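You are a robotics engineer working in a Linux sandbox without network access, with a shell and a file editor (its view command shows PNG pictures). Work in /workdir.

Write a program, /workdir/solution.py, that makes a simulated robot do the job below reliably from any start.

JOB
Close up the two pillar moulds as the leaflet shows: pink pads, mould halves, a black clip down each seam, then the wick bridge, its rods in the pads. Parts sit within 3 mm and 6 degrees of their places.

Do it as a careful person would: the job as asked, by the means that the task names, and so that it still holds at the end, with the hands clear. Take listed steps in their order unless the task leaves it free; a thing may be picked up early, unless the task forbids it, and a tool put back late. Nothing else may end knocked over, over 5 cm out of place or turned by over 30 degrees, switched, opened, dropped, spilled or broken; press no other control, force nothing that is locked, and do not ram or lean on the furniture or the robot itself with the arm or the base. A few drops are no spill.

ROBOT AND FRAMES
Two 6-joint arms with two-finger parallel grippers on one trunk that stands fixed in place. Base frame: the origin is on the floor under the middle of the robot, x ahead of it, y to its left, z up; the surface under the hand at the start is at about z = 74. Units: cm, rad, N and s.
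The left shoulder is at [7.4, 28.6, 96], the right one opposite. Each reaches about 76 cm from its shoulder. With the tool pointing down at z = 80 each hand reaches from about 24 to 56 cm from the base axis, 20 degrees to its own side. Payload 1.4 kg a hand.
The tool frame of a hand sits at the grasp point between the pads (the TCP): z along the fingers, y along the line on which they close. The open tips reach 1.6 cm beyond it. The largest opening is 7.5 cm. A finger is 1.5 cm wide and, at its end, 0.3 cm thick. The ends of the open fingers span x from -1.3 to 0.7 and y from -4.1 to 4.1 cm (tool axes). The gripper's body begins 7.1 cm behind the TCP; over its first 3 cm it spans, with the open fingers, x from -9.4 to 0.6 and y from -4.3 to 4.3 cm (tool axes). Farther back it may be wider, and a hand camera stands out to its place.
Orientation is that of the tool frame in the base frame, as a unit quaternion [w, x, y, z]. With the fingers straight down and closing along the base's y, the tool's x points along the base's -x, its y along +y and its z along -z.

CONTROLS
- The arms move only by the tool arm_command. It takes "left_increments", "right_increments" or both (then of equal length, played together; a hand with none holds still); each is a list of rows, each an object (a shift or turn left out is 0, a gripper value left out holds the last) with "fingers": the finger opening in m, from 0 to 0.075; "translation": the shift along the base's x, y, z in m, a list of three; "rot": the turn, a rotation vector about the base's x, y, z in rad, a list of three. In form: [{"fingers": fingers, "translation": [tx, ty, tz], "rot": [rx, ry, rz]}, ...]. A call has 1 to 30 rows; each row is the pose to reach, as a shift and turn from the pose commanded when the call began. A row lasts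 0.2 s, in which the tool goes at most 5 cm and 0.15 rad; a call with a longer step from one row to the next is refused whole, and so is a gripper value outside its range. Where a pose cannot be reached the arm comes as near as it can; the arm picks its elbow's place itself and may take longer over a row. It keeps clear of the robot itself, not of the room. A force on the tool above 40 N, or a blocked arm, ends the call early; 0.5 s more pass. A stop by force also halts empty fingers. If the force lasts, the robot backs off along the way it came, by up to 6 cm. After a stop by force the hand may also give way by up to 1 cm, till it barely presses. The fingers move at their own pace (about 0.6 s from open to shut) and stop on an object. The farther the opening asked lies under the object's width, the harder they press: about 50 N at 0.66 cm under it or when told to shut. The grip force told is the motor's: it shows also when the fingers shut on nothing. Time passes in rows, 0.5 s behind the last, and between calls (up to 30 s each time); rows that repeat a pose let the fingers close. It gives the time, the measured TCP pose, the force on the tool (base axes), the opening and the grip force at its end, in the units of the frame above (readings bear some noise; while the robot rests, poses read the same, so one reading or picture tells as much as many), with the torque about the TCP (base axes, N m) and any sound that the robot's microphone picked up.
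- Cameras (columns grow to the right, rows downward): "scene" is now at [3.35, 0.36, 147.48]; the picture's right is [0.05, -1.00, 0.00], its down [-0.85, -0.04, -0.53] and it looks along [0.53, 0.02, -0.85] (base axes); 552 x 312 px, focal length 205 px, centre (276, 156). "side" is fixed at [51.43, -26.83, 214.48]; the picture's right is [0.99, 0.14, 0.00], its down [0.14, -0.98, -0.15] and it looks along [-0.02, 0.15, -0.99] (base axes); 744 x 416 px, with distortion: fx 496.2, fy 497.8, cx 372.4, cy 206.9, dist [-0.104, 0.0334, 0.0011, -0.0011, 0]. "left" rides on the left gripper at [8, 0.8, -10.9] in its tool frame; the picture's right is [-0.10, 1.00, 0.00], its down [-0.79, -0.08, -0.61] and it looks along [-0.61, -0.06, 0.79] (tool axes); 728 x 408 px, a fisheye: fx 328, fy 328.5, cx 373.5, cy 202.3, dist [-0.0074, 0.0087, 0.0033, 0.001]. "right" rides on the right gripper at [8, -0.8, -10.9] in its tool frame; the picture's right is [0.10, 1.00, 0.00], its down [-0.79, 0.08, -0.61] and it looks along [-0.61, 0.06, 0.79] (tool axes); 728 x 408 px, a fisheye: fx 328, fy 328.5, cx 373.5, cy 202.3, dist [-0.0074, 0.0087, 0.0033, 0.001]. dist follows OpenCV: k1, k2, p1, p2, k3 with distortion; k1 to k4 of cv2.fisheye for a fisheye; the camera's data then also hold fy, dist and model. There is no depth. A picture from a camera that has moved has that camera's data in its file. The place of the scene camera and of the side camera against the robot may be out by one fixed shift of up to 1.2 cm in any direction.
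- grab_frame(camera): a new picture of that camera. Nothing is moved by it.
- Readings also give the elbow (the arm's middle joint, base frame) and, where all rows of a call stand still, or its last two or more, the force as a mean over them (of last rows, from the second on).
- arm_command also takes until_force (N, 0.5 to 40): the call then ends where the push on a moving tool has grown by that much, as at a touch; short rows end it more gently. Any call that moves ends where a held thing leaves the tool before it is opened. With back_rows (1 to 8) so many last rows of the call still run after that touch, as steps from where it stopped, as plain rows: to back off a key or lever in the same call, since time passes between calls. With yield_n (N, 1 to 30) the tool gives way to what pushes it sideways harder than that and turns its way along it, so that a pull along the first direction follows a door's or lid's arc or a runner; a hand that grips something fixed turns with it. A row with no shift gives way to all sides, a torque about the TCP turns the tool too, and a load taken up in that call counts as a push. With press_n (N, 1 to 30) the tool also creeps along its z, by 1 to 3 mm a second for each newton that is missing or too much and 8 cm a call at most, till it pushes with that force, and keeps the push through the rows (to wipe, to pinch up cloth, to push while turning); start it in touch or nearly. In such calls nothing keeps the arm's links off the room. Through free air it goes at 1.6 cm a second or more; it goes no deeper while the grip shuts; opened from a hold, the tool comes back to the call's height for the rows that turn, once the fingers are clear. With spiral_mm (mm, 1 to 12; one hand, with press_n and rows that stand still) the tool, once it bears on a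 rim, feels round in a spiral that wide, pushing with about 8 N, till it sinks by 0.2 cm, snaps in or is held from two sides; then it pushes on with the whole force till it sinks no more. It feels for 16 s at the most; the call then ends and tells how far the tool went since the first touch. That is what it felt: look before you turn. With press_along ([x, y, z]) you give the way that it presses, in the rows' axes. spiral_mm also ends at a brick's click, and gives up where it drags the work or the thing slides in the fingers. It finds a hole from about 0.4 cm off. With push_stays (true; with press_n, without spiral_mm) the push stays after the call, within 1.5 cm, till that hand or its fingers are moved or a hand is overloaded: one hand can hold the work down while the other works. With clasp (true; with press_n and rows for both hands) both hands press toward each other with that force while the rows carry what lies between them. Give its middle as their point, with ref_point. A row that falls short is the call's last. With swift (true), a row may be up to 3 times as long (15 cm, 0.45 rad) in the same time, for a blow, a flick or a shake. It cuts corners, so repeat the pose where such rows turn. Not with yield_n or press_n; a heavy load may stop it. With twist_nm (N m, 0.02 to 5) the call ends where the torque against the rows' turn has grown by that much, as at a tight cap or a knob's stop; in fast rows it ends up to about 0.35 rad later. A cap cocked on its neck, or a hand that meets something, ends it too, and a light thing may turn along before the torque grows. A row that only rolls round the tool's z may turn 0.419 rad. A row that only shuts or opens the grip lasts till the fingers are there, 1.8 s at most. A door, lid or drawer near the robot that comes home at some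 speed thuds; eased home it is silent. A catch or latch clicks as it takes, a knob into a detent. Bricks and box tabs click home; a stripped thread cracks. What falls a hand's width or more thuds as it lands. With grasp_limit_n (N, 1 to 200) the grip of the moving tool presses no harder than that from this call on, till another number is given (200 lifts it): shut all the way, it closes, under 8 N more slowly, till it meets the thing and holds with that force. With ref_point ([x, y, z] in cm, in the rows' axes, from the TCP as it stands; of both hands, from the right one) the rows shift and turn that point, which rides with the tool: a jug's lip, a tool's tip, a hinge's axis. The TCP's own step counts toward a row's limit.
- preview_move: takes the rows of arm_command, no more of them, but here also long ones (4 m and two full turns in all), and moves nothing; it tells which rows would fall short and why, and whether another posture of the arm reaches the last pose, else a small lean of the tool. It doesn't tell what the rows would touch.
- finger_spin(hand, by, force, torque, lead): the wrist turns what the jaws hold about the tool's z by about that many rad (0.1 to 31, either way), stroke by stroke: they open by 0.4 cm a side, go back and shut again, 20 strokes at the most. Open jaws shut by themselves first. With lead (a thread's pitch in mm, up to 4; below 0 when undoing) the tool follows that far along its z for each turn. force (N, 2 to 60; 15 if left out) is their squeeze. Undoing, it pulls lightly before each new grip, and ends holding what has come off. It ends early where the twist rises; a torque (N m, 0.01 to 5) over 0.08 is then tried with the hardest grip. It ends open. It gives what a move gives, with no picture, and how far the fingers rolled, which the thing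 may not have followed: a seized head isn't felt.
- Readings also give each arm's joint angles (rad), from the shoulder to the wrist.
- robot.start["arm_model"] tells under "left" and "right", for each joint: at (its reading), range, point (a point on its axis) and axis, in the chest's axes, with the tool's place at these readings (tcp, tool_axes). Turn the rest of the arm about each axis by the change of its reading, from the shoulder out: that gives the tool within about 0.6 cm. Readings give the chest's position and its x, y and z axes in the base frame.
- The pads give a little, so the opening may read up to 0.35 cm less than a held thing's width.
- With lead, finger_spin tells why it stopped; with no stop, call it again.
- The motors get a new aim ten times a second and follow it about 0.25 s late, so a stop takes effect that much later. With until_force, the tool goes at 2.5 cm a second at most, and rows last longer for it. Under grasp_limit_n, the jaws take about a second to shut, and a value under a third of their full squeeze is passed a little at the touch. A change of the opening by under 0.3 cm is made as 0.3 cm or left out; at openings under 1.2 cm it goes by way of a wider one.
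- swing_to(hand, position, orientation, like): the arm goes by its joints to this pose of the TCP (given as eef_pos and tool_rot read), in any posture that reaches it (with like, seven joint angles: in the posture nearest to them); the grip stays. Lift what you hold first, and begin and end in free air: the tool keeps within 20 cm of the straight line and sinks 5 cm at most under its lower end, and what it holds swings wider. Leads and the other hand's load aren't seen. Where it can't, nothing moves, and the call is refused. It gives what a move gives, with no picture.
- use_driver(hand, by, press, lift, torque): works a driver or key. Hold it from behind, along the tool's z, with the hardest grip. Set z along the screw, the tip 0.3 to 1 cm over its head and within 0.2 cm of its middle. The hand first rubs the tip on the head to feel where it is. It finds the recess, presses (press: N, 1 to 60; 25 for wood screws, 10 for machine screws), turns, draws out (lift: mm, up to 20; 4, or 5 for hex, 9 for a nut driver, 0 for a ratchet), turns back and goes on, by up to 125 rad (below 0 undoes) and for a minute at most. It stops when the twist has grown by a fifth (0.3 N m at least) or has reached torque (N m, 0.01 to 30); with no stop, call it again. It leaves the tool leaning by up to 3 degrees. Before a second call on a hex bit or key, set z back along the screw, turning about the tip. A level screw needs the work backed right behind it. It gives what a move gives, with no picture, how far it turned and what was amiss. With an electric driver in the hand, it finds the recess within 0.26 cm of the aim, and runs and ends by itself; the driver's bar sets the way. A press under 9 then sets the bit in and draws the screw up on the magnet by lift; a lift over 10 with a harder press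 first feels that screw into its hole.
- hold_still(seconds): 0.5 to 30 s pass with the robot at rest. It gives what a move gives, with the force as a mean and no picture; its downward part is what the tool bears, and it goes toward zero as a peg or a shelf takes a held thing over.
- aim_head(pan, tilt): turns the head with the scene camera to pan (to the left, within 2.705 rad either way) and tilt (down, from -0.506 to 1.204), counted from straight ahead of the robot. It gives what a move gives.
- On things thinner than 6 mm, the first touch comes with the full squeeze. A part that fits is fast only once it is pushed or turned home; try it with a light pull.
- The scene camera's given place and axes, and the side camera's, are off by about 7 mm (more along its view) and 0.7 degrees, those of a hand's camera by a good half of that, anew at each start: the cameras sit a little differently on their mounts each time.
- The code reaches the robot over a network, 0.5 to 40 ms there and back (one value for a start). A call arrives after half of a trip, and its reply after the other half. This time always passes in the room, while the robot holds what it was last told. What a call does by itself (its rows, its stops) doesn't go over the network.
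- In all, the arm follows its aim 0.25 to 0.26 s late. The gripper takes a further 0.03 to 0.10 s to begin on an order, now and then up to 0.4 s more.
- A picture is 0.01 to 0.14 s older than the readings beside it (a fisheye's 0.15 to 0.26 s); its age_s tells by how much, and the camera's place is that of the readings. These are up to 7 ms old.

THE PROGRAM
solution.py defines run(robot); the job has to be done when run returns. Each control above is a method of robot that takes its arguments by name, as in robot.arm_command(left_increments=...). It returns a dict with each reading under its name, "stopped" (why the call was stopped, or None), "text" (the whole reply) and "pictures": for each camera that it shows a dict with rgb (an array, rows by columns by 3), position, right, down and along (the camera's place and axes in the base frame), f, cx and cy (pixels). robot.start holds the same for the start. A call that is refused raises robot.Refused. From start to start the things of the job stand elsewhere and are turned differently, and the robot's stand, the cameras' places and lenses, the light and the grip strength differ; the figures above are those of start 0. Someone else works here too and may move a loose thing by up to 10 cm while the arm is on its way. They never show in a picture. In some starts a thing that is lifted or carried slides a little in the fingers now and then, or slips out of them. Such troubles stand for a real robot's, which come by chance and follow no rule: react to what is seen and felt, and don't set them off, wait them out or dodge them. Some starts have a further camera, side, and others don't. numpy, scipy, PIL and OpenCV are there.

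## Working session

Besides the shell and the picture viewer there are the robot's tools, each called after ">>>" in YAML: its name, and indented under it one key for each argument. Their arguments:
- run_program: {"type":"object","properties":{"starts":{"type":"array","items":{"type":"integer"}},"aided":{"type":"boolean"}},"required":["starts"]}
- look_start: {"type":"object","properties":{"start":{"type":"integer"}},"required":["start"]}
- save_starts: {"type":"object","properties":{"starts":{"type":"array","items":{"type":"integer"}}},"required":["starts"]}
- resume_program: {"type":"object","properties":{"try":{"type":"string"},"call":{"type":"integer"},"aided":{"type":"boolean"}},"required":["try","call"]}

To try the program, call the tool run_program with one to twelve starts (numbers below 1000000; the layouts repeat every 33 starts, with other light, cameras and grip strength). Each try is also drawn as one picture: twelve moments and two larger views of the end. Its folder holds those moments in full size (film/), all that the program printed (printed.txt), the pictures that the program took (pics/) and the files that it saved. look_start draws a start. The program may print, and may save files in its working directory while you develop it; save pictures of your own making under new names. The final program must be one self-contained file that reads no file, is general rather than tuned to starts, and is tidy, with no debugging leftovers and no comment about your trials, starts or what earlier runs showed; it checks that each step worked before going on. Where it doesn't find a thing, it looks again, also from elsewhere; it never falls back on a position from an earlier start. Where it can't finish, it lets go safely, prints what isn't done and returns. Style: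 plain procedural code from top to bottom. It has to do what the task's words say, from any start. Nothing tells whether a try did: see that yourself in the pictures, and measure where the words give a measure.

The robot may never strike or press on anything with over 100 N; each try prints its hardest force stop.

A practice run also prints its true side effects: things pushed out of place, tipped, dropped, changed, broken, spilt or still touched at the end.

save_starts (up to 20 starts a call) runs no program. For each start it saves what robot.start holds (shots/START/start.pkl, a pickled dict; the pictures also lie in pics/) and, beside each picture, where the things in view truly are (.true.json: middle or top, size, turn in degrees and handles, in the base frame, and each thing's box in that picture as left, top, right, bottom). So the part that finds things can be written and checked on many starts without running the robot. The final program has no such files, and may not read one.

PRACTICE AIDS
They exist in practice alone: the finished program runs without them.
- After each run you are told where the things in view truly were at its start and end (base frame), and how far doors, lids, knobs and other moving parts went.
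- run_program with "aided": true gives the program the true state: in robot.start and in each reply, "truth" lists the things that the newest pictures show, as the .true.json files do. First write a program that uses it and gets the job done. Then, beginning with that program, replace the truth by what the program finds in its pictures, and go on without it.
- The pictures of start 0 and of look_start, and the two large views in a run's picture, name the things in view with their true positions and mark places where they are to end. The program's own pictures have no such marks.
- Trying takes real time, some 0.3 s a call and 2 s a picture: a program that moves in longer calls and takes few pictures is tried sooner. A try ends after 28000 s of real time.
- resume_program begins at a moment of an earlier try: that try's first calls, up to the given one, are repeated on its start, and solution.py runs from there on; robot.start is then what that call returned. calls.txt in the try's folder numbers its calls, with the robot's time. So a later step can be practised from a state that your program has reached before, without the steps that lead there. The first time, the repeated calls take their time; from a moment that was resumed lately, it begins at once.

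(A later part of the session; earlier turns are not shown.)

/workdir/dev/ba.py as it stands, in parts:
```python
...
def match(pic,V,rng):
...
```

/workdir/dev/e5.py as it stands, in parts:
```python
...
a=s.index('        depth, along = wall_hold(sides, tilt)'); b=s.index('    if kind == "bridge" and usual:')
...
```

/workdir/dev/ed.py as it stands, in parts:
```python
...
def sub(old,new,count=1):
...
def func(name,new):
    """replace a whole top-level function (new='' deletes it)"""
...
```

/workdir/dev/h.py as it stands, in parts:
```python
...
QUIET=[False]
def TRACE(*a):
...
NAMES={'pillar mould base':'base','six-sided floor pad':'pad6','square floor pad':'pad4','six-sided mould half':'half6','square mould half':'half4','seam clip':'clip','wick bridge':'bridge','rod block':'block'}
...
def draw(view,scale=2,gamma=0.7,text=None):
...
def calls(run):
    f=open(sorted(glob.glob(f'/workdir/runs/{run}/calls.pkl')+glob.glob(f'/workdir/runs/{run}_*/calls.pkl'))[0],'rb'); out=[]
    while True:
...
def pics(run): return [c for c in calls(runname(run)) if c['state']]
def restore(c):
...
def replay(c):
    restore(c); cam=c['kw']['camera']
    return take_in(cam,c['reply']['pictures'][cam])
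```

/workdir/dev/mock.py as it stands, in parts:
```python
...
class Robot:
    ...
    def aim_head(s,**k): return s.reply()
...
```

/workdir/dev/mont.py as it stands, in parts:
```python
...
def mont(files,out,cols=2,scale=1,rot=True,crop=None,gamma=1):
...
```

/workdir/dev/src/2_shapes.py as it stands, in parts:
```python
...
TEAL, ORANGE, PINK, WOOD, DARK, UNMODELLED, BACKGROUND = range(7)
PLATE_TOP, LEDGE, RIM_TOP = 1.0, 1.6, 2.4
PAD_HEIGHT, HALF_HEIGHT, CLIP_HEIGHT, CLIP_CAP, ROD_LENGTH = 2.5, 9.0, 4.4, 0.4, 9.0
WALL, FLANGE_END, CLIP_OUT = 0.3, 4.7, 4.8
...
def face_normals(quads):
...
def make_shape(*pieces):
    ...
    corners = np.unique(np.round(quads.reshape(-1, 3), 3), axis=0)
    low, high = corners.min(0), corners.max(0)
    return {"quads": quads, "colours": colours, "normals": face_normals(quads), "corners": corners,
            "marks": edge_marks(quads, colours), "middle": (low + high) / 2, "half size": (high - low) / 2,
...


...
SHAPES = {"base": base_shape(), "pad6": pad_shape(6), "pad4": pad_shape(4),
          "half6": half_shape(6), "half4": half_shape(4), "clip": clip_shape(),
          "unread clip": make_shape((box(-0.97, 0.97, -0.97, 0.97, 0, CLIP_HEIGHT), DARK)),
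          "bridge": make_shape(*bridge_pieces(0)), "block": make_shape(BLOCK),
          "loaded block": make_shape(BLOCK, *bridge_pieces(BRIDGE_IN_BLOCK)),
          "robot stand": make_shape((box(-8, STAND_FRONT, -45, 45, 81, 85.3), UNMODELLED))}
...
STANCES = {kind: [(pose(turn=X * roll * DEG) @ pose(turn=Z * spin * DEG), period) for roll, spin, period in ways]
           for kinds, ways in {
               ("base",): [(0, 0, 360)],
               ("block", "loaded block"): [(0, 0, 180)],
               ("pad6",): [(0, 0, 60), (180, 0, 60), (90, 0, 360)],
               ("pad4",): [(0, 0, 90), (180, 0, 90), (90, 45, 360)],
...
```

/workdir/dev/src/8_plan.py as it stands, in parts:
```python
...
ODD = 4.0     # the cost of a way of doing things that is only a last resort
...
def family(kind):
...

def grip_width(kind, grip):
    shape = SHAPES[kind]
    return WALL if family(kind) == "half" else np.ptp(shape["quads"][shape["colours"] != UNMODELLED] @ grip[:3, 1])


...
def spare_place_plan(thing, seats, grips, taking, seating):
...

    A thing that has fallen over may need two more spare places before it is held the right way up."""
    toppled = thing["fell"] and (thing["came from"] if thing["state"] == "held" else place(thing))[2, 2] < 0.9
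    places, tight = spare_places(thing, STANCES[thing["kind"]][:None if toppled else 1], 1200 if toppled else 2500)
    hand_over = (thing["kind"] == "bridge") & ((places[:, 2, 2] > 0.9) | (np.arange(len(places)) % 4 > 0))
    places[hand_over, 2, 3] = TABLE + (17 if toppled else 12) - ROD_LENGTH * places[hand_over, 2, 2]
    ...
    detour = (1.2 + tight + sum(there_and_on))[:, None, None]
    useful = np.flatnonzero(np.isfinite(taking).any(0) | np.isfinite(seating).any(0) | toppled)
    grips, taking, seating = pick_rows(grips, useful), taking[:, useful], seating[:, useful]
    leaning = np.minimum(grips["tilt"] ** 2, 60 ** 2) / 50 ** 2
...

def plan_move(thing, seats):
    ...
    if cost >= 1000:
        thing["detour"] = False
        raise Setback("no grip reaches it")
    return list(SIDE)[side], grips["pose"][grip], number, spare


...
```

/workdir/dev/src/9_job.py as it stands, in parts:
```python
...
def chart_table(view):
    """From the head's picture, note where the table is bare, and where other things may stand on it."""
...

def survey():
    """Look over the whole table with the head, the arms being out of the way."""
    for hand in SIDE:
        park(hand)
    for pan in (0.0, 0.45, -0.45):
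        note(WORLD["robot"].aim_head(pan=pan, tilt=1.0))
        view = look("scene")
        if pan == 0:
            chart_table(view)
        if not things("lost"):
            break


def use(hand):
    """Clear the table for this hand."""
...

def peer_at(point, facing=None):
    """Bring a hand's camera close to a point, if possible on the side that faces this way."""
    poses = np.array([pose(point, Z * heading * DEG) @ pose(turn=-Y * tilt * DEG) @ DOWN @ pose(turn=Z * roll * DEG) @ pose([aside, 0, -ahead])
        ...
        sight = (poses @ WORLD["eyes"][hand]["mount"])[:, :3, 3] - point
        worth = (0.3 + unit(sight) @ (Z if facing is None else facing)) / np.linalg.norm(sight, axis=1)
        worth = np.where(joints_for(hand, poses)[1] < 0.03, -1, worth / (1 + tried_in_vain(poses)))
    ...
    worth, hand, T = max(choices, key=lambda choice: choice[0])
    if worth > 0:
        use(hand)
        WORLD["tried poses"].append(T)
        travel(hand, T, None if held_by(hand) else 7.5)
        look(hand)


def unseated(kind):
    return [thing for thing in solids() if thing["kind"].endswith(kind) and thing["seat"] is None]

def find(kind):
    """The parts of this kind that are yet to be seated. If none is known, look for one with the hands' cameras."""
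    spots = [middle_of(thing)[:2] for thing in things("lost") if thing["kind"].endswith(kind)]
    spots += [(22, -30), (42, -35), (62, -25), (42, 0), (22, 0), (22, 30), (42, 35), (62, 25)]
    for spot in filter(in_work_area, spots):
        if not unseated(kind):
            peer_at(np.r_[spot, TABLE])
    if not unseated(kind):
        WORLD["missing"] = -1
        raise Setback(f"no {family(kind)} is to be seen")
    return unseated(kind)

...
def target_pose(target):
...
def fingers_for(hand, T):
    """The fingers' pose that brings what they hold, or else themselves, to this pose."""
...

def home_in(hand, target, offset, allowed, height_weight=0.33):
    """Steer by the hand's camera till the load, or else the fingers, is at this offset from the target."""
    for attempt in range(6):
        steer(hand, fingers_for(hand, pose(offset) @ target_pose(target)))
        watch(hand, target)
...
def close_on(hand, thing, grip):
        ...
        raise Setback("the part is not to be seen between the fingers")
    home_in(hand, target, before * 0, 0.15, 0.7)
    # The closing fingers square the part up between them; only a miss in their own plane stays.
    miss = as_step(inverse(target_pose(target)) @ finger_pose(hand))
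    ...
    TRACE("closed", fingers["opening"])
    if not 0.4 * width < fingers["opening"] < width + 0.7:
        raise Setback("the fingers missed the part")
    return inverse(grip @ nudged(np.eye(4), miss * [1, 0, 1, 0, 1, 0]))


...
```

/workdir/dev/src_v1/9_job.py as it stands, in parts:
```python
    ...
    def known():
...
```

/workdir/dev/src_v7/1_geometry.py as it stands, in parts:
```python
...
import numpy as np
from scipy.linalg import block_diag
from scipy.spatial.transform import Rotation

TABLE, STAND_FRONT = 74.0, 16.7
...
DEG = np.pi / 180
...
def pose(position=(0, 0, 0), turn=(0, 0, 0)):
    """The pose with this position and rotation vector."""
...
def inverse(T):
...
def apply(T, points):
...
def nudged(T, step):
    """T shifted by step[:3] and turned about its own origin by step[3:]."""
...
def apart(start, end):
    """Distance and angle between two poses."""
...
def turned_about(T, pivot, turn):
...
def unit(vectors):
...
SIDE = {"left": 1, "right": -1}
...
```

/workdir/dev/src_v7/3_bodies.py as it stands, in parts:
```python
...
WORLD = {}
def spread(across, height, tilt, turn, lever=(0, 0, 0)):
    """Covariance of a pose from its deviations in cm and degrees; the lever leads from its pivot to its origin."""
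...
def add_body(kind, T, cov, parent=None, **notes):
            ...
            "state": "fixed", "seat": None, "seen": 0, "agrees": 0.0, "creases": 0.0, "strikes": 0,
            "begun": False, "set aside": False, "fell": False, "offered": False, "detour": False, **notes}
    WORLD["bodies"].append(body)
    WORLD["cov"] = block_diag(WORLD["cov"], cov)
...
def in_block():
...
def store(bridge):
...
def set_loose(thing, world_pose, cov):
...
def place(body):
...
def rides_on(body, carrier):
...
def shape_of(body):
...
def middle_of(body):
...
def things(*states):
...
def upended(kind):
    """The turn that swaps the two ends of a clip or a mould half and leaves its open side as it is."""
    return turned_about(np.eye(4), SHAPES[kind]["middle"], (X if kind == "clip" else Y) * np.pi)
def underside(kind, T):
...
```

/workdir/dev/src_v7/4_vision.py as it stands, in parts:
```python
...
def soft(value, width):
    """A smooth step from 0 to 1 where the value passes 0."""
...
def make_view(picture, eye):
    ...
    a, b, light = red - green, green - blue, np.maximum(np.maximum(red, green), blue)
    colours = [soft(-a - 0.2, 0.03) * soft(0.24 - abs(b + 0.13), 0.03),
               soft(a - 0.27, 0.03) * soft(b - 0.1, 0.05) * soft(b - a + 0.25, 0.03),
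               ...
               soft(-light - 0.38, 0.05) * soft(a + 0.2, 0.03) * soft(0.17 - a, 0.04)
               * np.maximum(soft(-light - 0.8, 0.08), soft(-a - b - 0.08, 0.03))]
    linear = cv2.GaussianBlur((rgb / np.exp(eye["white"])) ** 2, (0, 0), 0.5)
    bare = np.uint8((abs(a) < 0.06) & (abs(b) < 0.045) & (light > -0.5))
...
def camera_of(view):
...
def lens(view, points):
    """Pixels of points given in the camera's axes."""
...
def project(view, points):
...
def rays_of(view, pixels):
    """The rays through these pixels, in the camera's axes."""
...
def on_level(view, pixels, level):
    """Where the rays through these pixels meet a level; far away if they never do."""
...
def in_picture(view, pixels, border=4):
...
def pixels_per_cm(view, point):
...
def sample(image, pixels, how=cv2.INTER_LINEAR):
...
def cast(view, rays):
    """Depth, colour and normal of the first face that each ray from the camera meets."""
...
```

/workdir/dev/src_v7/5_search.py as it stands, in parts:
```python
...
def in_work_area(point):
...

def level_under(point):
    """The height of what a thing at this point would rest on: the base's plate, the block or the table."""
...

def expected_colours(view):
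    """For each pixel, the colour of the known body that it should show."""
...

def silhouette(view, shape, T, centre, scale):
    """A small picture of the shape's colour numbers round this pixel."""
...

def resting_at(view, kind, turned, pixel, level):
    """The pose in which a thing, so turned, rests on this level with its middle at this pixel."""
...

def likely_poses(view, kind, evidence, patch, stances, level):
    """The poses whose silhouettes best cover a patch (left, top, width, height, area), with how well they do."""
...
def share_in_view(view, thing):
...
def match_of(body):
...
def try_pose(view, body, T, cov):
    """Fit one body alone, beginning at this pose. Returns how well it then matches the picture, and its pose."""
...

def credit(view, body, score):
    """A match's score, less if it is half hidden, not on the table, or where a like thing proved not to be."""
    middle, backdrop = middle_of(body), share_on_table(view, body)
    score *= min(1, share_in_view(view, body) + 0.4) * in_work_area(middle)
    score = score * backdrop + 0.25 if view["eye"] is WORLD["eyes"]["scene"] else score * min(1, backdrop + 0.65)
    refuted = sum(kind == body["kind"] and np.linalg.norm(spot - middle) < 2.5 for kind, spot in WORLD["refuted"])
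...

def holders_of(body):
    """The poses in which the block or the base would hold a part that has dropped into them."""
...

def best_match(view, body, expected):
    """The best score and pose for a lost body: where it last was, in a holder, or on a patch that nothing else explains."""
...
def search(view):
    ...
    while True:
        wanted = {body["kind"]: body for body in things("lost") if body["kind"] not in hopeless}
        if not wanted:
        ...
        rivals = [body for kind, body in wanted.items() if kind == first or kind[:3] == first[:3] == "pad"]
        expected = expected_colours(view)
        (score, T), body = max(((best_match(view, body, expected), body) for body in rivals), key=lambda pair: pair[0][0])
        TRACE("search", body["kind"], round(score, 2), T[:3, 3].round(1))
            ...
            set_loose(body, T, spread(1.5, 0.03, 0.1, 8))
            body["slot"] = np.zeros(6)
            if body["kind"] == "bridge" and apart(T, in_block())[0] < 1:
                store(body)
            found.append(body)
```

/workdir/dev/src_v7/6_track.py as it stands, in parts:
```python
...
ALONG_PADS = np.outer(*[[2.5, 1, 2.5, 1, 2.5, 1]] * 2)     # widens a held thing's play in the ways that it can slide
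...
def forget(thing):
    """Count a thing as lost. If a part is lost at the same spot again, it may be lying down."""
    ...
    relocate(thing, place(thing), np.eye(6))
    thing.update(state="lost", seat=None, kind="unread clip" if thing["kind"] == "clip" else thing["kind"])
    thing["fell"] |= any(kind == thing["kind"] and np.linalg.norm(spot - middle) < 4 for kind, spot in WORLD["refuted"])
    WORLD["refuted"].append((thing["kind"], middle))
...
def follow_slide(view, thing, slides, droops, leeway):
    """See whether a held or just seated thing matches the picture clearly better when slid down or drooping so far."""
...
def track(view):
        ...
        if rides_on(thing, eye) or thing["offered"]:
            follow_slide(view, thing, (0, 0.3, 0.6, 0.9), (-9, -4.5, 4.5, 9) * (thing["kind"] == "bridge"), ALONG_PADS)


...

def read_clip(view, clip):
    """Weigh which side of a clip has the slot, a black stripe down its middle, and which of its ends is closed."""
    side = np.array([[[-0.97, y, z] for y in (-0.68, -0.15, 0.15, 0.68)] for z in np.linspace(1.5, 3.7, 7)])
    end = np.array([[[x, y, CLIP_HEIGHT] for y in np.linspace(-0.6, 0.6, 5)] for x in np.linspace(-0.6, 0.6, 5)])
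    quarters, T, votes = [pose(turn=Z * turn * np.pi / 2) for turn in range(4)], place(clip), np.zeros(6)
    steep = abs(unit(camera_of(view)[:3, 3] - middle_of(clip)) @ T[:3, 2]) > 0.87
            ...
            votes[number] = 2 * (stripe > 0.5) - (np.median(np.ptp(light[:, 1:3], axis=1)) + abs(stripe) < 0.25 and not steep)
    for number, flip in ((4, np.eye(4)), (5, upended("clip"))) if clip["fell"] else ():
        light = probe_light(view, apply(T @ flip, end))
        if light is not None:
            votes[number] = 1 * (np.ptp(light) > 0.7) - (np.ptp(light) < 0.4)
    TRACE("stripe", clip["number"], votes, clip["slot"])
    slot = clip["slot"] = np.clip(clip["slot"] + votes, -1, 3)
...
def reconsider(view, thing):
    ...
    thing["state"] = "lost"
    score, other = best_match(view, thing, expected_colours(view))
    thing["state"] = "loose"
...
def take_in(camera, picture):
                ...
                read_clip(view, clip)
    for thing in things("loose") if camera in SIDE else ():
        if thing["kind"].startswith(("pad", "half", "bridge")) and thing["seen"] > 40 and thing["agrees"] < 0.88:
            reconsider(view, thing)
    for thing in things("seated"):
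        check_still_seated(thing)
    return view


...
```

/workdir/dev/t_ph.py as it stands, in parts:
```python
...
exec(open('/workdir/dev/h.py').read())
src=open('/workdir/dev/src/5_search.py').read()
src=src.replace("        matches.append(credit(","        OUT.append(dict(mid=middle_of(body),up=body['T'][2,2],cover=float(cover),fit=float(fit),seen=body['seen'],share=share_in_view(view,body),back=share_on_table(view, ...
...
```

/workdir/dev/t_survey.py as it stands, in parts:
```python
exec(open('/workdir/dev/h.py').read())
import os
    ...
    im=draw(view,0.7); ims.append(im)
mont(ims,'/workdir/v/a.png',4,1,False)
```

```bash
cd /workdir/dev; export OMP_NUM_THREADS=1; cat > e6.py <<'EOF'
from ed import *
sub('''from scipy.linalg import block_diag
''','''from scipy.linalg import block_diag
from scipy.ndimage import gaussian_filter
''')
sub('''               * np.maximum(soft(-light - 0.8, 0.08), soft(-a - b - 0.08, 0.03))]
''','''               * np.maximum(soft(-light - 0.8, 0.08), grey),
               grey]
''')
sub('''    colours = [soft(-a - 0.2''','''    grey = soft(-a - b - 0.08, 0.03)
    colours = [soft(-a - 0.2''')
func('level_under','')
func('holders_of','')
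func('expected_colours','''
def expected_colours(view, above=0.0):
    """For each pixel, the colour of the known body that it should show, if that lies above this height."""
    grid = np.stack(np.meshgrid(*(np.arange(1.5, count, 4) for count in view["size"])), -1)
    rays = rays_of(view, grid).reshape(-1, 3)
    depth, colour, _ = cast(view, rays)
    colour[apply(camera_of(view), rays * depth[:, None])[:, 2] < above] = BACKGROUND
    colour = np.where(in_picture(view, grid, 0), colour.reshape(grid.shape[:2]), UNMODELLED).astype(np.uint8)
    return cv2.erode(cv2.resize(colour, tuple(view["size"]), interpolation=cv2.INTER_NEAREST), np.ones((5, 5)))


def clues_for(view, kind):
    """For each colour of a lost thing, how much each pixel speaks for or against its being there. Rods are thin and grey."""
    expected, clues = expected_colours(view), {}
    open_ground = expected_colours(view, TABLE + PLATE_TOP + 0.1) == BACKGROUND
    for colour in set(SHAPES[kind]["colours"]):
        fits = stray = view["colours"][colour]
        if colour == UNMODELLED:
            stray = 1.5 * cv2.dilate(cv2.morphologyEx(fits, cv2.MORPH_TOPHAT, np.ones((11, 11))), np.ones((3, 3)))
        unexplained = (expected != colour) & (expected != UNMODELLED)
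        clues[colour] = np.float32(stray * unexplained - (1 - fits) * (0.1 + 0.5 * open_ground))
    return clues


def stray_patches(view, kind, clues):
    """The patches (left, top, width, height, area) that could show a lost thing, each with its spot on the table."""
    shape, patches = SHAPES[kind], []
    for patch in cv2.connectedComponentsWithStats(np.uint8(clues[shape["colours"][0]] > 0.1))[2][1:]:
        if patch[4] > 10:
            spot = on_level(view, patch[:2] + patch[2:4] / 2, TABLE + min(shape["middle"][2], 3))
            radius = shape["radius"] * pixels_per_cm(view, spot)
            if 0.08 < patch[4] / radius ** 2 < 8 and patch[2:4].max() > 0.7 * radius and in_work_area(spot):
                patches.append((patch, spot))
    return patches
''')
func('silhouette','''
def silhouette(view, shape, T, centre, scale, border=32):
    """A small picture of the shape's colour numbers round this pixel."""
    T = inverse(camera_of(view)) @ T
    quads = apply(T, shape["quads"])
    shown = np.flatnonzero((shape["normals"] @ T[:3, :3].T * quads[:, 0]).sum(1) < 0)
    shown = shown[np.argsort(-shape["colours"][shown])]
    corners = np.round(((lens(view, quads[shown]) - centre) * scale + border) * 16).astype(np.int32)
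    canvas = np.full((2 * border + 1, 2 * border + 1), BACKGROUND, np.uint8)
    for quad, colour in zip(corners, shape["colours"][shown]):
        cv2.fillConvexPoly(canvas, quad, int(colour), shift=4)
    return canvas


def crops_round(view, clues, centre, scale, borders):
    """The clues round a pixel, so scaled, and the pixels that they are taken from."""
    grid = centre + np.stack(np.meshgrid(*(np.arange(-border, border + 1) for border in borders)), -1) / scale
    return {colour: sample(image, grid) * in_picture(view, grid, 0) for colour, image in clues.items()}, grid
''')
func('resting_at','''
def standing_at(view, kind, yaw, pixel):
    """The pose in which a thing, so turned, stands on the table with its middle at this pixel."""
    middle = SHAPES[kind]["middle"]
    return pose(on_level(view, pixel, TABLE + middle[2]), Z * yaw) @ pose(-middle)
''')
func('likely_poses','''
def likely_poses(view, kind, clues, patch):
    """The upright poses whose silhouettes best cover a patch, with how well they do."""
    shape, centre, circle = SHAPES[kind], patch[:2] + patch[2:4] / 2, []
    scale = 26 / shape["radius"] / pixels_per_cm(view, on_level(view, centre, TABLE + shape["middle"][2]))
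    crops, grid = crops_round(view, clues, centre, scale, (patch[2:4] * scale / 2).astype(int) + 38)
    for yaw in np.arange(0, STANCES[kind][0][1], 7.5) * DEG:
        canvas = silhouette(view, shape, standing_at(view, kind, yaw, centre), centre, scale)
        cover = sum(cv2.matchTemplate(crop, np.float32(canvas == colour), cv2.TM_CCORR)
                    for colour, crop in crops.items() if colour != UNMODELLED)
        _, best, _, corner = cv2.minMaxLoc(cover)
        circle.append((best / scale / np.sqrt(patch[4] * (canvas < UNMODELLED).sum() + 1.0),
                       standing_at(view, kind, yaw, grid[corner[1] + 32, corner[0] + 32])))
    peaks = [entry for i, entry in enumerate(circle)
             if entry[0] >= max(0.15, circle[i - 1][0], circle[(i + 1) % len(circle)][0])]
    return sorted(peaks, key=lambda entry: -entry[0])[:3]
''')
func('best_match','''
def best_match(view, body):
    """The best score and pose for a lost body: where it last was, or standing on a patch that nothing else explains."""
    kind = "loaded block" if body["kind"] == "block" and things("stored") else body["kind"]
    last, clues, starts = body["T"], clues_for(view, kind), [(0.5, body["T"])]
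    for patch, _ in stray_patches(view, kind, clues):
        starts += likely_poses(view, kind, clues, patch)
    body["state"], matches = "loose", []
    for cover, T in starts:
        fit, _ = try_pose(view, body, T, spread(0.5, 0.03, 0.1, 6))
        matches.append(credit(view, body, 0.65 * fit + 0.35 * min(cover, 1)))
    body.update(state="lost", T=last)
    return max(matches, key=lambda match: match[0])
''')
sub('''def credit(view, body, score):''','''def over(point, body):
    """Whether a point lies over a body whose place is known."""
    return body["state"] != "lost" and (abs(apply(inverse(place(body)), point)) < shape_of(body)["half size"])[:2].all()


def credit(view, body, score):''')
sub('''    score *= min(1, share_in_view(view, body) + 0.4) * in_work_area(middle)
''','''    on_table = in_work_area(middle) and (body is WORLD["base"] or not over(middle, WORLD["base"]))
    score *= min(1, share_in_view(view, body) + 0.4) * on_table
''')
sub('''for body in things("lost") if body["kind"] not in hopeless}''','''for body in things("lost") if body["kind"] not in hopeless and not body["fell"]}''')
sub('''        expected = expected_colours(view)
        (score, T), body = max(((best_match(view, body, expected), body)''','''        (score, T), body = max(((best_match(view, body), body)''')
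sub('''            if body["kind"] == "bridge" and apart(T, in_block())[0] < 1:
                store(body)
''','')
sub('best_match(view, thing, expected_colours(view))','best_match(view, thing)')
open('src/5_search.py','a').write('''

# ---------------------------------------------------------------- making out how a fallen thing lies
# This takes views from several sides, each with its clues for the thing.

def densest_spot(views, shape, near):
    """The point round this place that has most about it that looks like the shape from all sides."""
    grid = np.moveaxis(np.mgrid[-25:25, -25:25, :24], 0, -1) * 0.6 + [*near[:2], TABLE]
    votes = np.mean([sample(view["clues"][shape["colours"][0]], project(view, grid.reshape(50, -1, 3))) for view in views], 0)
    mass = gaussian_filter(votes.clip(0).reshape(grid.shape[:3]) ** 4, shape["radius"] / 1.5, mode="constant")
    return grid.reshape(-1, 3)[mass.argmax()]


def cover_of(sights, kind, T):
    """How much of the clues the silhouettes of a thing at this pose explain; less if it sinks into the table."""
    cover = 0.3 * min(underside(kind, T) + 0.2 - TABLE, 0)
    for view, centre, scale, crops, weight in sights:
        canvas = silhouette(view, SHAPES[kind], T, centre, scale, 100)
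        cover += weight * sum(crop[canvas == colour].sum() for colour, crop in crops.items())
    return cover


def best_covers(views, kind, near):
    """The few poses near a place whose silhouettes best cover the clues, with how well they do."""
    shape, dice, sights = SHAPES[kind], np.random.default_rng(0), []
    spot, bulk = densest_spot(views, shape, near), shape["quads"][shape["colours"] != UNMODELLED].reshape(-1, 3)
    for view in views:
        centre, scale = project(view, spot), 100 / (shape["radius"] + 2.5) / pixels_per_cm(view, spot)
        crops = crops_round(view, view["clues"], centre, scale, (100, 100))[0]
        sights.append((view, centre, scale, crops, 1 / len(views) / (crops[shape["colours"][0]].clip(0).sum() + 100)))
    pivot, sizes = pose((bulk.min(0) + bulk.max(0)) / 2), np.ptp(bulk, axis=0) / 2
    strides = np.r_[1, 1, 1, 1.5 / np.sqrt(sizes @ sizes - sizes ** 2)]
    poses = [pose(spot, turn) @ inverse(pivot) for turn in Rotation.from_quat(dice.normal(size=(600, 4))).as_rotvec()]
    ranked = [[cover_of(sights, kind, T), T] for T in poses]
    for count, tries in ((60, 50), (20, 120), (8, 250)):
        ranked = sorted(ranked, key=lambda entry: -entry[0])[:count]
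        for entry in ranked * tries:
            step = strides * dice.normal(size=6) * dice.integers(0, 2, 6) * 0.04 ** dice.random()
            T = entry[1] @ pivot @ pose(step[:3], step[3:]) @ inverse(pivot)
            entry[:] = max(entry, [cover_of(sights, kind, T), T], key=lambda entry: entry[0])
    return ranked
''')
EOF
python e6.py; cat t_survey.py; cat > t_loc0.py <<'EOF'
exec(open('/workdir/dev/h.py').read())
QUIET[0]=True
run,kind=sys.argv[1:3]; P=pics(run); views=[]
for i in map(int,sys.argv[3:]):
    restore(P[i]); th=[b for b in WORLD['bodies'] if b['kind']==kind][0]; th.update(state='lost',fell=True); c=P[i]; cam=c['kw']['camera']
    v=take_in(cam,c['reply']['pictures'][cam]); views.append({**v,'eye':dict(v['eye']),'clues':clues_for(v,kind)})
tr=[t for t in c['reply']['truth'] if NAMES.get(t['name'])==kind][0]; print(tr)
t=time.time(); R=best_covers(views,kind,np.array(tr['centre'])+[4,-3,0]); print(time.time()-t)
th['state']='loose'; out=[]
for cv,T in R:
    m,T2=try_pose(v,th,T,spread(.2,.2,3,3,-T[:3,:3]@SHAPES[kind]['middle'])); out.append((cv+m,T2))
    print(round(cv,3),apply(T,SHAPES[kind]['middle']),T[:3,2],round(np.degrees(np.arccos(T[2,2]))),round(m,2),th['seen'],round(th['agrees'],2),round(th['creases'],2))
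th['T']=max(out,key=lambda o:o[0])[1]; ims=[]
for w in views:
    im=draw(w,1); cl=sum(w['clues'].values()); ims+=[im,np.repeat(np.uint8(np.clip(128+90*cl,0,255))[::-1,::-1,None],3,2)]
mont(ims,'/workdir/v/a.png',2,.8,False)
EOF
python t_loc0.py 015:33 pad4 30 38 39;  python t_loc0.py 015:56 bridge 152 165 154
```

```text
exec(open('/workdir/dev/h.py').read())
import os
LOG=[]; TRACE=lambda *a: LOG.append(a); ims=[]; seen=set()
def first_calls(d,n):
    f=open(d+'/calls.pkl','rb'); return [pickle.load(f) for _ in range(n)]
def upgrade():
    WORLD.setdefault('refuted',[])
for d in sorted(glob.glob('/workdir/runs/01*_start*')):
    s=int(d.split('start')[1])
    if s in seen: continue
    seen.add(s); c=[c for c in first_calls(d,6) if c['state']][0]
    restore(c); upgrade(); t=time.time(); view=take_in('scene',c['reply']['pictures']['scene'],WORLD['joints']['scene']); t=time.time()-t
    tr=layout(s); errs=[(b['kind'],np.linalg.norm(error_to(b,tr)[0])) for b in things('loose')]
    sc=[float(a[2]) for a in LOG if a[0]=="search"]; LOG.clear()
    print(s,round(t,1),round(view["picture"]["f"]),sc,'lost',[b['kind'] for b in things('lost')],'wrong',[(k,round(e,1)) for k,e in errs if e>2.5])
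    im=draw(view,0.7); ims.append(im)
mont(ims,'/workdir/v/a.png',4,1,False)
{'name': 'square floor pad', 'centre': [31.8, -6.5, 76.9], 'size': [5.5, 5.5, 2.5], 'yaw': -176.0, 'tilt': 153, 'foot_top_z': [74.1, 79.8]}
2.9976894855499268
0.904 [31.5  -5.99 76.82] [ 0.4   0.06 -0.91] 156 0.61 71 0.6 0.24
0.904 [31.49 -5.98 76.7 ] [ 0.37  0.06 -0.93] 158 0.74 72 0.7 0.46
0.905 [31.44 -6.06 76.84] [ 0.36  0.01 -0.93] 159 0.96 46 0.91 0.68
0.905 [31.52 -6.03 76.74] [ 0.39  0.08 -0.92] 157 0.6 71 0.6 0.16
0.903 [31.37 -6.06 76.95] [-0.38 -0.05  0.92] 22 0.54 53 0.55 0.14
0.903 [31.41 -6.05 76.93] [-0.35 -0.08  0.93] 21 0.66 72 0.66 0.16
0.905 [31.48 -6.02 76.73] [ 0.36  0.09 -0.93] 158 0.68 71 0.64 0.4
0.904 [31.42 -6.02 76.96] [-0.35 -0.07  0.94] 21 0.66 72 0.67 0.15
{'name': 'wick bridge', 'centre': [41.3, 17.0, 80.1], 'size': [24.8, 1.6, 10.3], 'yaw': 6.0, 'tilt': 180, 'foot_top_z': [75.0, 85.3]}
3.6408989429473877
0.637 [38.35 16.77 80.52] [ 0.03 -0.02 -1.  ] 178 0.8 157 0.82 0.0
0.606 [36.54 16.61 80.63] [-0.03 -0.02 -1.  ] 178 0.72 139 0.74 0.0
0.575 [33.95 11.78 75.83] [-0.11  0.99  0.08] 85 0.59 110 0.61 0.03
0.593 [35.36 16.44 80.27] [ 0.11  0.   -0.99] 174 0.61 143 0.62 0.0
0.621 [37.52 16.69 80.23] [-0.   -0.03 -1.  ] 178 0.8 154 0.81 0.0
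0.598 [36.82 16.64 80.82] [-0.   -0.03 -1.  ] 178 0.68 151 0.7 0.0
0.573 [34.1  11.79 75.94] [-0.11  0.99  0.05] 87 0.53 78 0.55 0.0
0.576 [33.35 16.29 80.64] [ 0.08 -0.02 -1.  ] 175 0.61 128 0.63 0.0
```

View /workdir/v/a.png

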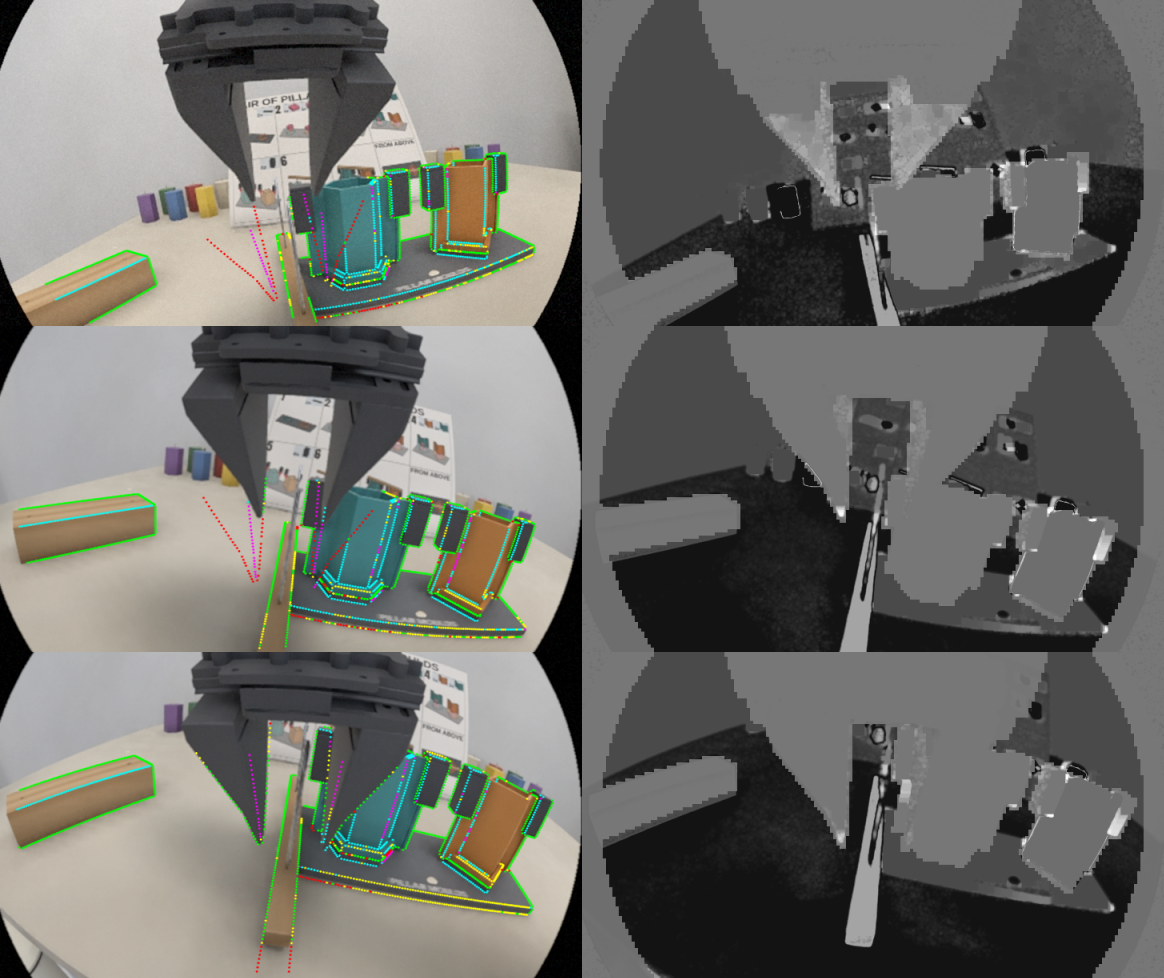

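```bash
cd /workdir/dev; export OMP_NUM_THREADS=1; cat > e7.py <<'EOF'
from ed import *
sub('''from scipy.ndimage import gaussian_filter
''','''from scipy.ndimage import gaussian_filter
from scipy.optimize import minimize
''')
sub('''    low, high = corners.min(0), corners.max(0)
''','''    low, high, bulk = corners.min(0), corners.max(0), quads[colours != UNMODELLED].reshape(-1, 3)
''')
sub('''"normals": face_normals(quads), "corners": corners,''','''"normals": face_normals(quads), "corners": corners, "bulk": bulk,''')
func('grip_width','''
def grip_width(kind, grip):
    return WALL if family(kind) == "half" else np.ptp(SHAPES[kind]["bulk"] @ grip[:3, 1])
''')
func('cover_of','''
def shifted(kind, T, step):
    """A thing's pose after a step in its own axes, the turns being about its bulk and measured at its ends."""
    bulk = SHAPES[kind]["bulk"]
    sizes = np.ptp(bulk, axis=0) / 2
    return T @ turned_about(pose(step[:3]), bulk.min(0) + sizes, step[3:] / np.sqrt(sizes @ sizes - sizes ** 2))


def uncovered(step, sights, kind, T):
    """The share of the clues that a thing's silhouettes don't explain after this step; more if it sinks into the table."""
    T = shifted(kind, T, step)
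    share = 1 + 0.3 * max(TABLE - 0.2 - underside(kind, T), 0)
    for view, centre, scale, crops, weight in sights:
        canvas = silhouette(view, SHAPES[kind], T, centre, scale, 100)
        share -= weight * sum(crop[canvas == colour].sum() for colour, crop in crops.items())
    return share
''')
func('best_covers','''
def best_covers(views, kind, near):
    """The few poses near a place whose silhouettes best cover the clues, with how well they do."""
    shape, sights = SHAPES[kind], []
    spot = densest_spot(views, shape, near)
    for view in views:
        centre, scale = project(view, spot), 100 / (1.2 * shape["radius"] + 2) / pixels_per_cm(view, spot)
        crops = crops_round(view, view["clues"], centre, scale, (100, 100))[0]
        sights.append((view, centre, scale, crops, 1 / len(views) / (crops[shape["colours"][0]].clip(0).sum() + 100)))
    turns = Rotation.from_quat(np.random.default_rng(0).normal(size=(1000, 4))).as_rotvec()
    poses = [pose(spot, turn) @ pose(-shape["bulk"].mean(0)) for turn in turns]
    covers = [(1 - uncovered(np.zeros(6), sights, kind, T), T) for T in turns]
    for count, stride in ((60, 1.0), (30, -1.0), (16, 1.0), (8, -0.5), (8, 0.3)):
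        covers = sorted(covers, key=lambda cover: -cover[0])[:count]
        for number, (_, T) in enumerate(covers):
            options = {"maxfev": 150, "initial_simplex": stride * np.eye(7, 6)}
            best = minimize(uncovered, np.zeros(6), (sights, kind, T), "Nelder-Mead", options=options)
            covers[number] = 1 - best.fun, shifted(kind, T, best.x)
    return covers
''')
EOF
python e7.py; sed -i 's/spread(.2,.2,3,3,-T\[:3,:3\]@SHAPES\[kind\]\[.middle.\])/spread(.4,.4,5,5,-T[:3,:3]@SHAPES[kind]["bulk"].mean(0))/' t_loc0.py;  python t_loc0.py 015:56 bridge 152 165 154; python t_loc0.py 015:33 pad4 30 38 39
cat > t_hole.py <<'EOF'
exec(open('/workdir/dev/h.py').read())
QUIET[0]=True
import os
end=np.array([[[x,y,PAD_HEIGHT] for y in np.linspace(-.7,.7,5)] for x in np.linspace(-.7,.7,5)])
def first(run,n):
    f=open(f'/workdir/runs/{run}/calls.pkl','rb'); return [c for c in (pickle.load(f) for _ in range(n)) if c['state']]
for run in sorted(os.listdir('/workdir/runs')):
    if run[:3]!='015': continue
    o=[];n=[]
    for c in first(run,45):
        if c['kw']['camera']=='scene': continue
        v=replay(c)
        for b in things('loose'):
            if b['kind'][:3]=='pad' and b['seen']>15 and b['agrees']>.7 and pixels_per_cm(v,middle_of(b))>10:
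                l=probe_light(v,apply(place(b),end)); m=probe_light(v,apply(place(b),end*[.7,.7,1]+[1.45,0,0]))
                if l is not None: o.append(np.ptp(l))
                if m is not None: n.append(np.ptp(m))
    print(run,len(o),np.percentile(o,[0,20,50]),np.percentile(n,[50,100]))
EOF
python t_hole.py
```

```text
{'name': 'wick bridge', 'centre': [41.3, 17.0, 80.1], 'size': [24.8, 1.6, 10.3], 'yaw': 6.0, 'tilt': 180, 'foot_top_z': [75.0, 85.3]}
{'name': 'square floor pad', 'centre': [31.8, -6.5, 76.9], 'size': [5.5, 5.5, 2.5], 'yaw': -176.0, 'tilt': 153, 'foot_top_z': [74.1, 79.8]}
015_start1 11 [0.56 0.65 0.68] [0.12 0.23]
015_start33 5 [1.13 1.15 1.29] [0.17 0.22]
015_start35 7 [0.65 1.34 1.95] [0.09 0.15]
015_start39 8 [0.63 0.74 1.19] [0.15 0.35]
015_start41 3 [1.28 1.31 1.35] [0.08 0.24]
015_start49 9 [1.25 1.39 1.42] [0.12 0.22]
015_start52 10 [0.76 0.77 1.42] [0.07 0.24]
015_start56 10 [0.51 0.57 1.27] [0.11 0.23]
015_start60 7 [0.99 1.38 1.49] [0.1  0.27]
015_start70 8 [0.77 0.86 1.32] [0.08 0.21]
015_start73 11 [1.07 1.22 1.38] [0.09 0.18]
015_start91 7 [0.7  0.74 0.87] [0.15 0.39]Traceback (most recent call last):
  File "/workdir/dev/t_loc0.py", line 8, in <module>
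    t=time.time(); R=best_covers(views,kind,np.array(tr['centre'])+[4,-3,0]); print(time.time()-t)
                     ~~~~~~~~~~~^^^^^^^^^^^^^^^^^^^^^^^^^^^^^^^^^^^^^^^^^^^^
  File "/workdir/dev/src/5_search.py", line 215, in best_covers
    covers = [(1 - uncovered(np.zeros(6), sights, kind, T), T) for T in turns]
                   ~~~~~~~~~^^^^^^^^^^^^^^^^^^^^^^^^^^^^^^
  File "/workdir/dev/src/5_search.py", line 197, in uncovered
    T = shifted(kind, T, step)
  File "/workdir/dev/src/5_search.py", line 192, in shifted
    return T @ turned_about(pose(step[:3]), bulk.min(0) + sizes, step[3:] / np.sqrt(sizes @ sizes - sizes ** 2))
           ~~^~~~~~~~~~~~~~~~~~~~~~~~~~~~~~~~~~~~~~~~~~~~~~~~~~~~~~~~~~~~~~~~~~~~~~~~~~~~~~~~~~~~~~~~~~~~~~~~~~~
ValueError: matmul: Input operand 1 has a mismatch in its core dimension 0, with gufunc signature (n?,k),(k,m?)->(n?,m?) (size 4 is different from 3)
Traceback (most recent call last):
  File "/workdir/dev/t_loc0.py", line 8, in <module>
    t=time.time(); R=best_covers(views,kind,np.array(tr['centre'])+[4,-3,0]); print(time.time()-t)
                     ~~~~~~~~~~~^^^^^^^^^^^^^^^^^^^^^^^^^^^^^^^^^^^^^^^^^^^^
  File "/workdir/dev/src/5_search.py", line 215, in best_covers
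    covers = [(1 - uncovered(np.zeros(6), sights, kind, T), T) for T in turns]
                   ~~~~~~~~~^^^^^^^^^^^^^^^^^^^^^^^^^^^^^^
  File "/workdir/dev/src/5_search.py", line 197, in uncovered
    T = shifted(kind, T, step)
  File "/workdir/dev/src/5_search.py", line 192, in shifted
    return T @ turned_about(pose(step[:3]), bulk.min(0) + sizes, step[3:] / np.sqrt(sizes @ sizes - sizes ** 2))
           ~~^~~~~~~~~~~~~~~~~~~~~~~~~~~~~~~~~~~~~~~~~~~~~~~~~~~~~~~~~~~~~~~~~~~~~~~~~~~~~~~~~~~~~~~~~~~~~~~~~~~
ValueError: matmul: Input operand 1 has a mismatch in its core dimension 0, with gufunc signature (n?,k),(k,m?)->(n?,m?) (size 4 is different from 3)
```

```bash
cd /workdir/dev; export OMP_NUM_THREADS=1; cat > e8.py <<'EOF'
from ed import *
sub('T), T) for T in turns]','T), T) for T in poses]')
sub('''    """The turn that swaps the two ends of a clip or a mould half and leaves its open side as it is."""''',
'''    """The turn that swaps the two ends of a part and leaves its open side as it is."""''')
sub('''def read_clip(view, clip):''','''def end_contrasts(view, thing):
    """How much the brightness varies over the middle of a part's top and of its foot; nan for an end that isn't seen."""
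    top = 2 * shape_of(thing)["middle"][2]
    end = np.array([[[x, y, top] for y in np.linspace(-0.65, 0.65, 5)] for x in np.linspace(-0.65, 0.65, 5)])
    lights = [probe_light(view, apply(place(thing) @ flip, end)) for flip in (np.eye(4), upended(thing["kind"]))]
    return np.array([np.nan if light is None else np.ptp(light) for light in lights])


def read_pad(view, pad):
    """Tell which way up a fallen pad is by the hole in its top."""
    top, foot = end_contrasts(view, pad)
    TRACE("hole", top, foot)
    if top < 0.35 or foot > 0.45:
        pad["T"] = pad["T"] @ upended(pad["kind"])


def read_clip(view, clip):''')
sub('''    end = np.array([[[x, y, CLIP_HEIGHT] for y in np.linspace(-0.6, 0.6, 5)] for x in np.linspace(-0.6, 0.6, 5)])
''','')
sub('''    for number, flip in ((4, np.eye(4)), (5, upended("clip"))) if clip["fell"] else ():
        light = probe_light(view, apply(T @ flip, end))
        if light is not None:
            votes[number] = 1 * (np.ptp(light) > 0.7) - (np.ptp(light) < 0.4)
''','''    if clip["fell"]:
        contrasts = end_contrasts(view, clip)
        votes[4:] = 1.0 * (contrasts > 0.7) - (contrasts < 0.4)
''')
sub('''    for thing in things("loose") if camera in SIDE else ():
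        if thing["kind"].startswith(("pad", "half", "bridge")) and thing["seen"] > 40 and thing["agrees"] < 0.88:
            reconsider(view, thing)
''','''    for thing in things("loose") if camera in SIDE else ():
        if thing["fell"]:
            if family(thing["kind"]) == "pad" and match_of(thing) > 0.7 and pixels_per_cm(view, middle_of(thing)) > 9:
                read_pad(view, thing)
        elif family(thing["kind"]) in ("pad", "half") and thing["seen"] > 40 and thing["agrees"] < 0.88:
            reconsider(view, thing)
''')
sub('''            follow_slide(view, thing, (0, 0.3, 0.6, 0.9), (-9, -4.5, 4.5, 9) * (thing["kind"] == "bridge"), ALONG_PADS)
''','''            droops = (-9, -4.5, 4.5, 9) if thing["kind"] == "bridge" or thing["fell"] else ()
            follow_slide(view, thing, (0, 0.3, 0.6, 0.9), droops, ALONG_PADS)
''')
sub('''    for pan in (0.0, 0.45, -0.45):
        note(WORLD["robot"].aim_head(pan=pan, tilt=1.0))
        view = look("scene")
        if pan == 0:
            chart_table(view)
        if not things("lost"):
            break
''','''    for pan in (0.0, 0.45, -0.45):
        note(WORLD["robot"].aim_head(pan=pan, tilt=1.0))
        view = look("scene")
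        if pan == 0:
            chart_table(view)
            for thing in things("lost"):
                thing["hints"] = stray_spots(view, thing, middle_of(thing), 100)[:3]
        if all(thing["fell"] for thing in things("lost")):
            break
''')
sub('''def survey():''','''def stray_spots(view, thing, near, radius):
    """The spots round a point at which this view may show a lost thing, the nearest first."""
    spots = [spot for _, spot in stray_patches(view, thing["kind"], clues_for(view, thing["kind"]))]
    distances = [np.hypot(*(spot - near)[:2]) for spot in spots]
    return [spots[number] for number in np.argsort(distances) if distances[number] < radius]


def survey():''')
sub('''"offered": False, "detour": False, **notes}''','''"offered": False, "detour": False,
            "slot": np.zeros(6), "hints": [], **notes}''')
sub('''            body["slot"] = np.zeros(6)
''','')
sub('''    thing.update(state="lost", seat=None, kind="unread clip" if thing["kind"] == "clip" else thing["kind"])
''','''    thing.update(state="lost", seat=None, slot=np.zeros(6), kind="unread clip" if thing["kind"] == "clip" else thing["kind"])
''')
sub('''    """Bring a hand's camera close to a point, if possible on the side that faces this way."""''',
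'''    """Take a view with a hand's camera close to a point, if possible from the side that faces this way."""''')
sub('''    if worth > 0:
        use(hand)
        WORLD["tried poses"].append(T)
        travel(hand, T, None if held_by(hand) else 7.5)
        look(hand)
''','''    if worth > 0:
        use(hand)
        WORLD["tried poses"].append(T)
        travel(hand, T, None if held_by(hand) else 7.5)
    return look(hand)
''')
sub('def peer_at(point, facing=None):','def peer_at(point, facing=Z):')
sub('unit(sight) @ (Z if facing is None else facing))','unit(sight) @ facing)')
sub('''def unseated(kind):''','''def make_out(thing, spot):
    """Look at a spot from several sides to see whether this lost part is there, and how it lies."""
    kind, views, matches = thing["kind"], [], []
    for facing in (Y + 0.6 * Z, -Y + 0.6 * Z, Z):
        view = peer_at(spot, unit(facing))
        views.append({**view, "eye": dict(view["eye"]), "clues": clues_for(view, kind)})
        if thing["state"] != "lost":
            return
    for cover, T in best_covers(views, kind, spot):
        leeway = spread(0.4, 0.4, 5, 5, -T[:3, :3] @ SHAPES[kind]["bulk"].mean(0))
        set_loose(thing, T, leeway)
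        matches.append((cover + 0.2 * try_pose(view, thing, T, leeway)[0], T, leeway))
        TRACE("cover", kind, round(cover, 3), thing["seen"], round(match_of(thing), 2), middle_of(thing).round(1), T[:3, 2].round(2))
    score, T, leeway = max(matches, key=lambda match: match[0])
    set_loose(thing, try_pose(view, thing, T, leeway / 4)[1], leeway)
    if score < 0.65:
        forget(thing)
    elif kind == "bridge" and apart(T, in_block())[0] < 1.5 and T[2, 2] > 0.9:
        store(thing)
    else:
        thing["fell"] = True
        take_in(next(hand for hand in SIDE if WORLD["eyes"][hand] is view["eye"]), view["picture"])


def look_for(thing):
    """Look for a lost thing with the hands' cameras: where the head saw its colour, where it last was, and all over."""
    all_over = [(22, -30), (42, -35), (62, -25), (42, 0), (22, 0), (22, 30), (42, 35), (62, 25)]
    for spot in filter(in_work_area, thing["hints"] + [middle_of(thing)] + all_over):
        if thing["state"] == "lost":
            spot = np.r_[spot[:2], TABLE]
            strays = stray_spots(peer_at(spot), thing, spot, 15)
            if strays and thing["state"] == "lost" and thing["kind"] not in ("base", "block"):
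                make_out(thing, strays[0])


def unseated(kind):''')
func('find','''
def find(kind):
    """The parts of this kind that are yet to be seated. If none is known, look for one."""
    for thing in things("lost"):
        if not unseated(kind) and any(rides_on(body, thing) and body["kind"].endswith(kind) for body in WORLD["bodies"]):
            look_for(thing)
    if not unseated(kind):
        WORLD["missing"] = -1
        raise Setback(f"no {family(kind)} is to be seen")
    return unseated(kind)
''')
sub('''        survey()
    WORLD["missing"]''','''        survey()
        for thing in things("lost"):
            if thing["fell"]:
                look_for(thing)
    WORLD["missing"]''')
sub('''    home_in(hand, target, before * 0, 0.15, 0.7)
''','''    if before[2] < 1.5 and family(thing["kind"]) == "half":
        for share in (0.6, 0):
            home_in(hand, target, before * share, 0.2, 1.0, glide)
    else:
        home_in(hand, target, before * 0, 0.15, 0.7)
''')
sub('''    if not 0.4 * width < fingers["opening"] < width + 0.7:
        raise Setback("the fingers missed the part")
    return inverse(grip @ nudged(np.eye(4), miss * [1, 0, 1, 0, 1, 0]))
''','''    skew = np.arcsin(grip[2, 1]) if family(thing["kind"]) == "half" else 0.0
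    if not 0.4 * width < fingers["opening"] < width + 0.7 + abs(skew):
        raise Setback("the fingers missed the part")
    squared = turned_about(grip, apply(grip, PINCH), skew * unit(np.cross(Z, grip[:3, 1])))
    return inverse(squared @ nudged(np.eye(4), miss * [1, 0, 1, 0, 1, 0]))
''')
sub('def home_in(hand, target, offset, allowed, height_weight=0.33):','def home_in(hand, target, offset, allowed, height_weight=0.33, move=steer):')
sub('        steer(hand, fingers_for(hand, pose(offset) @ target_pose(target)))','        move(hand, fingers_for(hand, pose(offset) @ target_pose(target)))')
sub('''place(thing))[2, 2] < 0.9
''','''place(thing))[2, 2] < 0.9
    toppled &= family(thing["kind"]) != "half"
''')
sub('''    useful = np.flatnonzero(np.isfinite(taking).any(0) | np.isfinite(seating).any(0) | toppled)
''','''    useful = np.flatnonzero((taking < taking.min() + 2 * ODD).any(0) | (seating < seating.min() + 2 * ODD).any(0) | toppled)
''')
sub('''        thing["detour"] = False
        raise Setback("no grip reaches it")''','''        thing["detour"] = False
        if thing["state"] == "loose":
            forget(thing)
        raise Setback("no grip reaches it")''')
EOF
python e8.py; python t_loc0.py 015:56 bridge 152 165 154; python t_loc0.py 015:33 pad4 30 38 39
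```

```text
{'name': 'wick bridge', 'centre': [41.3, 17.0, 80.1], 'size': [24.8, 1.6, 10.3], 'yaw': 6.0, 'tilt': 180, 'foot_top_z': [75.0, 85.3]}
9.265926837921143
0.693 [42.07 17.   79.62] [-0.02 -0.   -1.  ] 179 0.98 169 0.92 0.49
0.692 [42.19 16.98 79.51] [-0.02  0.01 -1.  ] 179 0.97 168 0.92 0.49
0.691 [42.41 17.01 79.39] [ 0.  0. -1.] 180 0.98 168 0.92 0.48
0.689 [41.97 17.01 79.78] [-0.01  0.01 -1.  ] 179 0.98 169 0.92 0.49
0.691 [42.06 16.99 79.57] [ 0.  0. -1.] 180 0.97 169 0.92 0.49
0.693 [42.25 17.02 79.59] [ 0.  0. -1.] 180 0.98 169 0.92 0.49
0.603 [38.25 16.74 80.22] [-0.03 -0.02 -1.  ] 178 0.8 155 0.82 0.0
0.59 [37.26 16.66 80.52] [-0.01 -0.02 -1.  ] 179 0.78 149 0.79 0.0
{'name': 'square floor pad', 'centre': [31.8, -6.5, 76.9], 'size': [5.5, 5.5, 2.5], 'yaw': -176.0, 'tilt': 153, 'foot_top_z': [74.1, 79.8]}
7.711186408996582
0.907 [31.48 -6.05 76.85] [ 0.38  0.04 -0.92] 158 1.0 51 0.95 0.72
0.907 [31.47 -6.03 76.8 ] [ 0.35  0.06 -0.93] 159 1.02 52 0.95 0.82
0.907 [31.47 -6.03 76.77] [ 0.38  0.06 -0.92] 158 1.04 72 0.95 0.83
0.906 [31.48 -6.03 76.78] [ 0.36  0.06 -0.93] 158 1.05 72 0.96 0.83
0.906 [31.48 -6.04 76.79] [ 0.37  0.06 -0.93] 158 0.99 51 0.93 0.72
0.906 [31.47 -6.03 76.8 ] [ 0.35  0.06 -0.93] 159 1.05 72 0.96 0.82
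0.906 [31.49 -6.02 76.75] [ 0.35  0.07 -0.94] 159 1.04 72 0.96 0.83
0.906 [31.46 -6.04 76.82] [ 0.36  0.07 -0.93] 158 1.04 72 0.96 0.83
```

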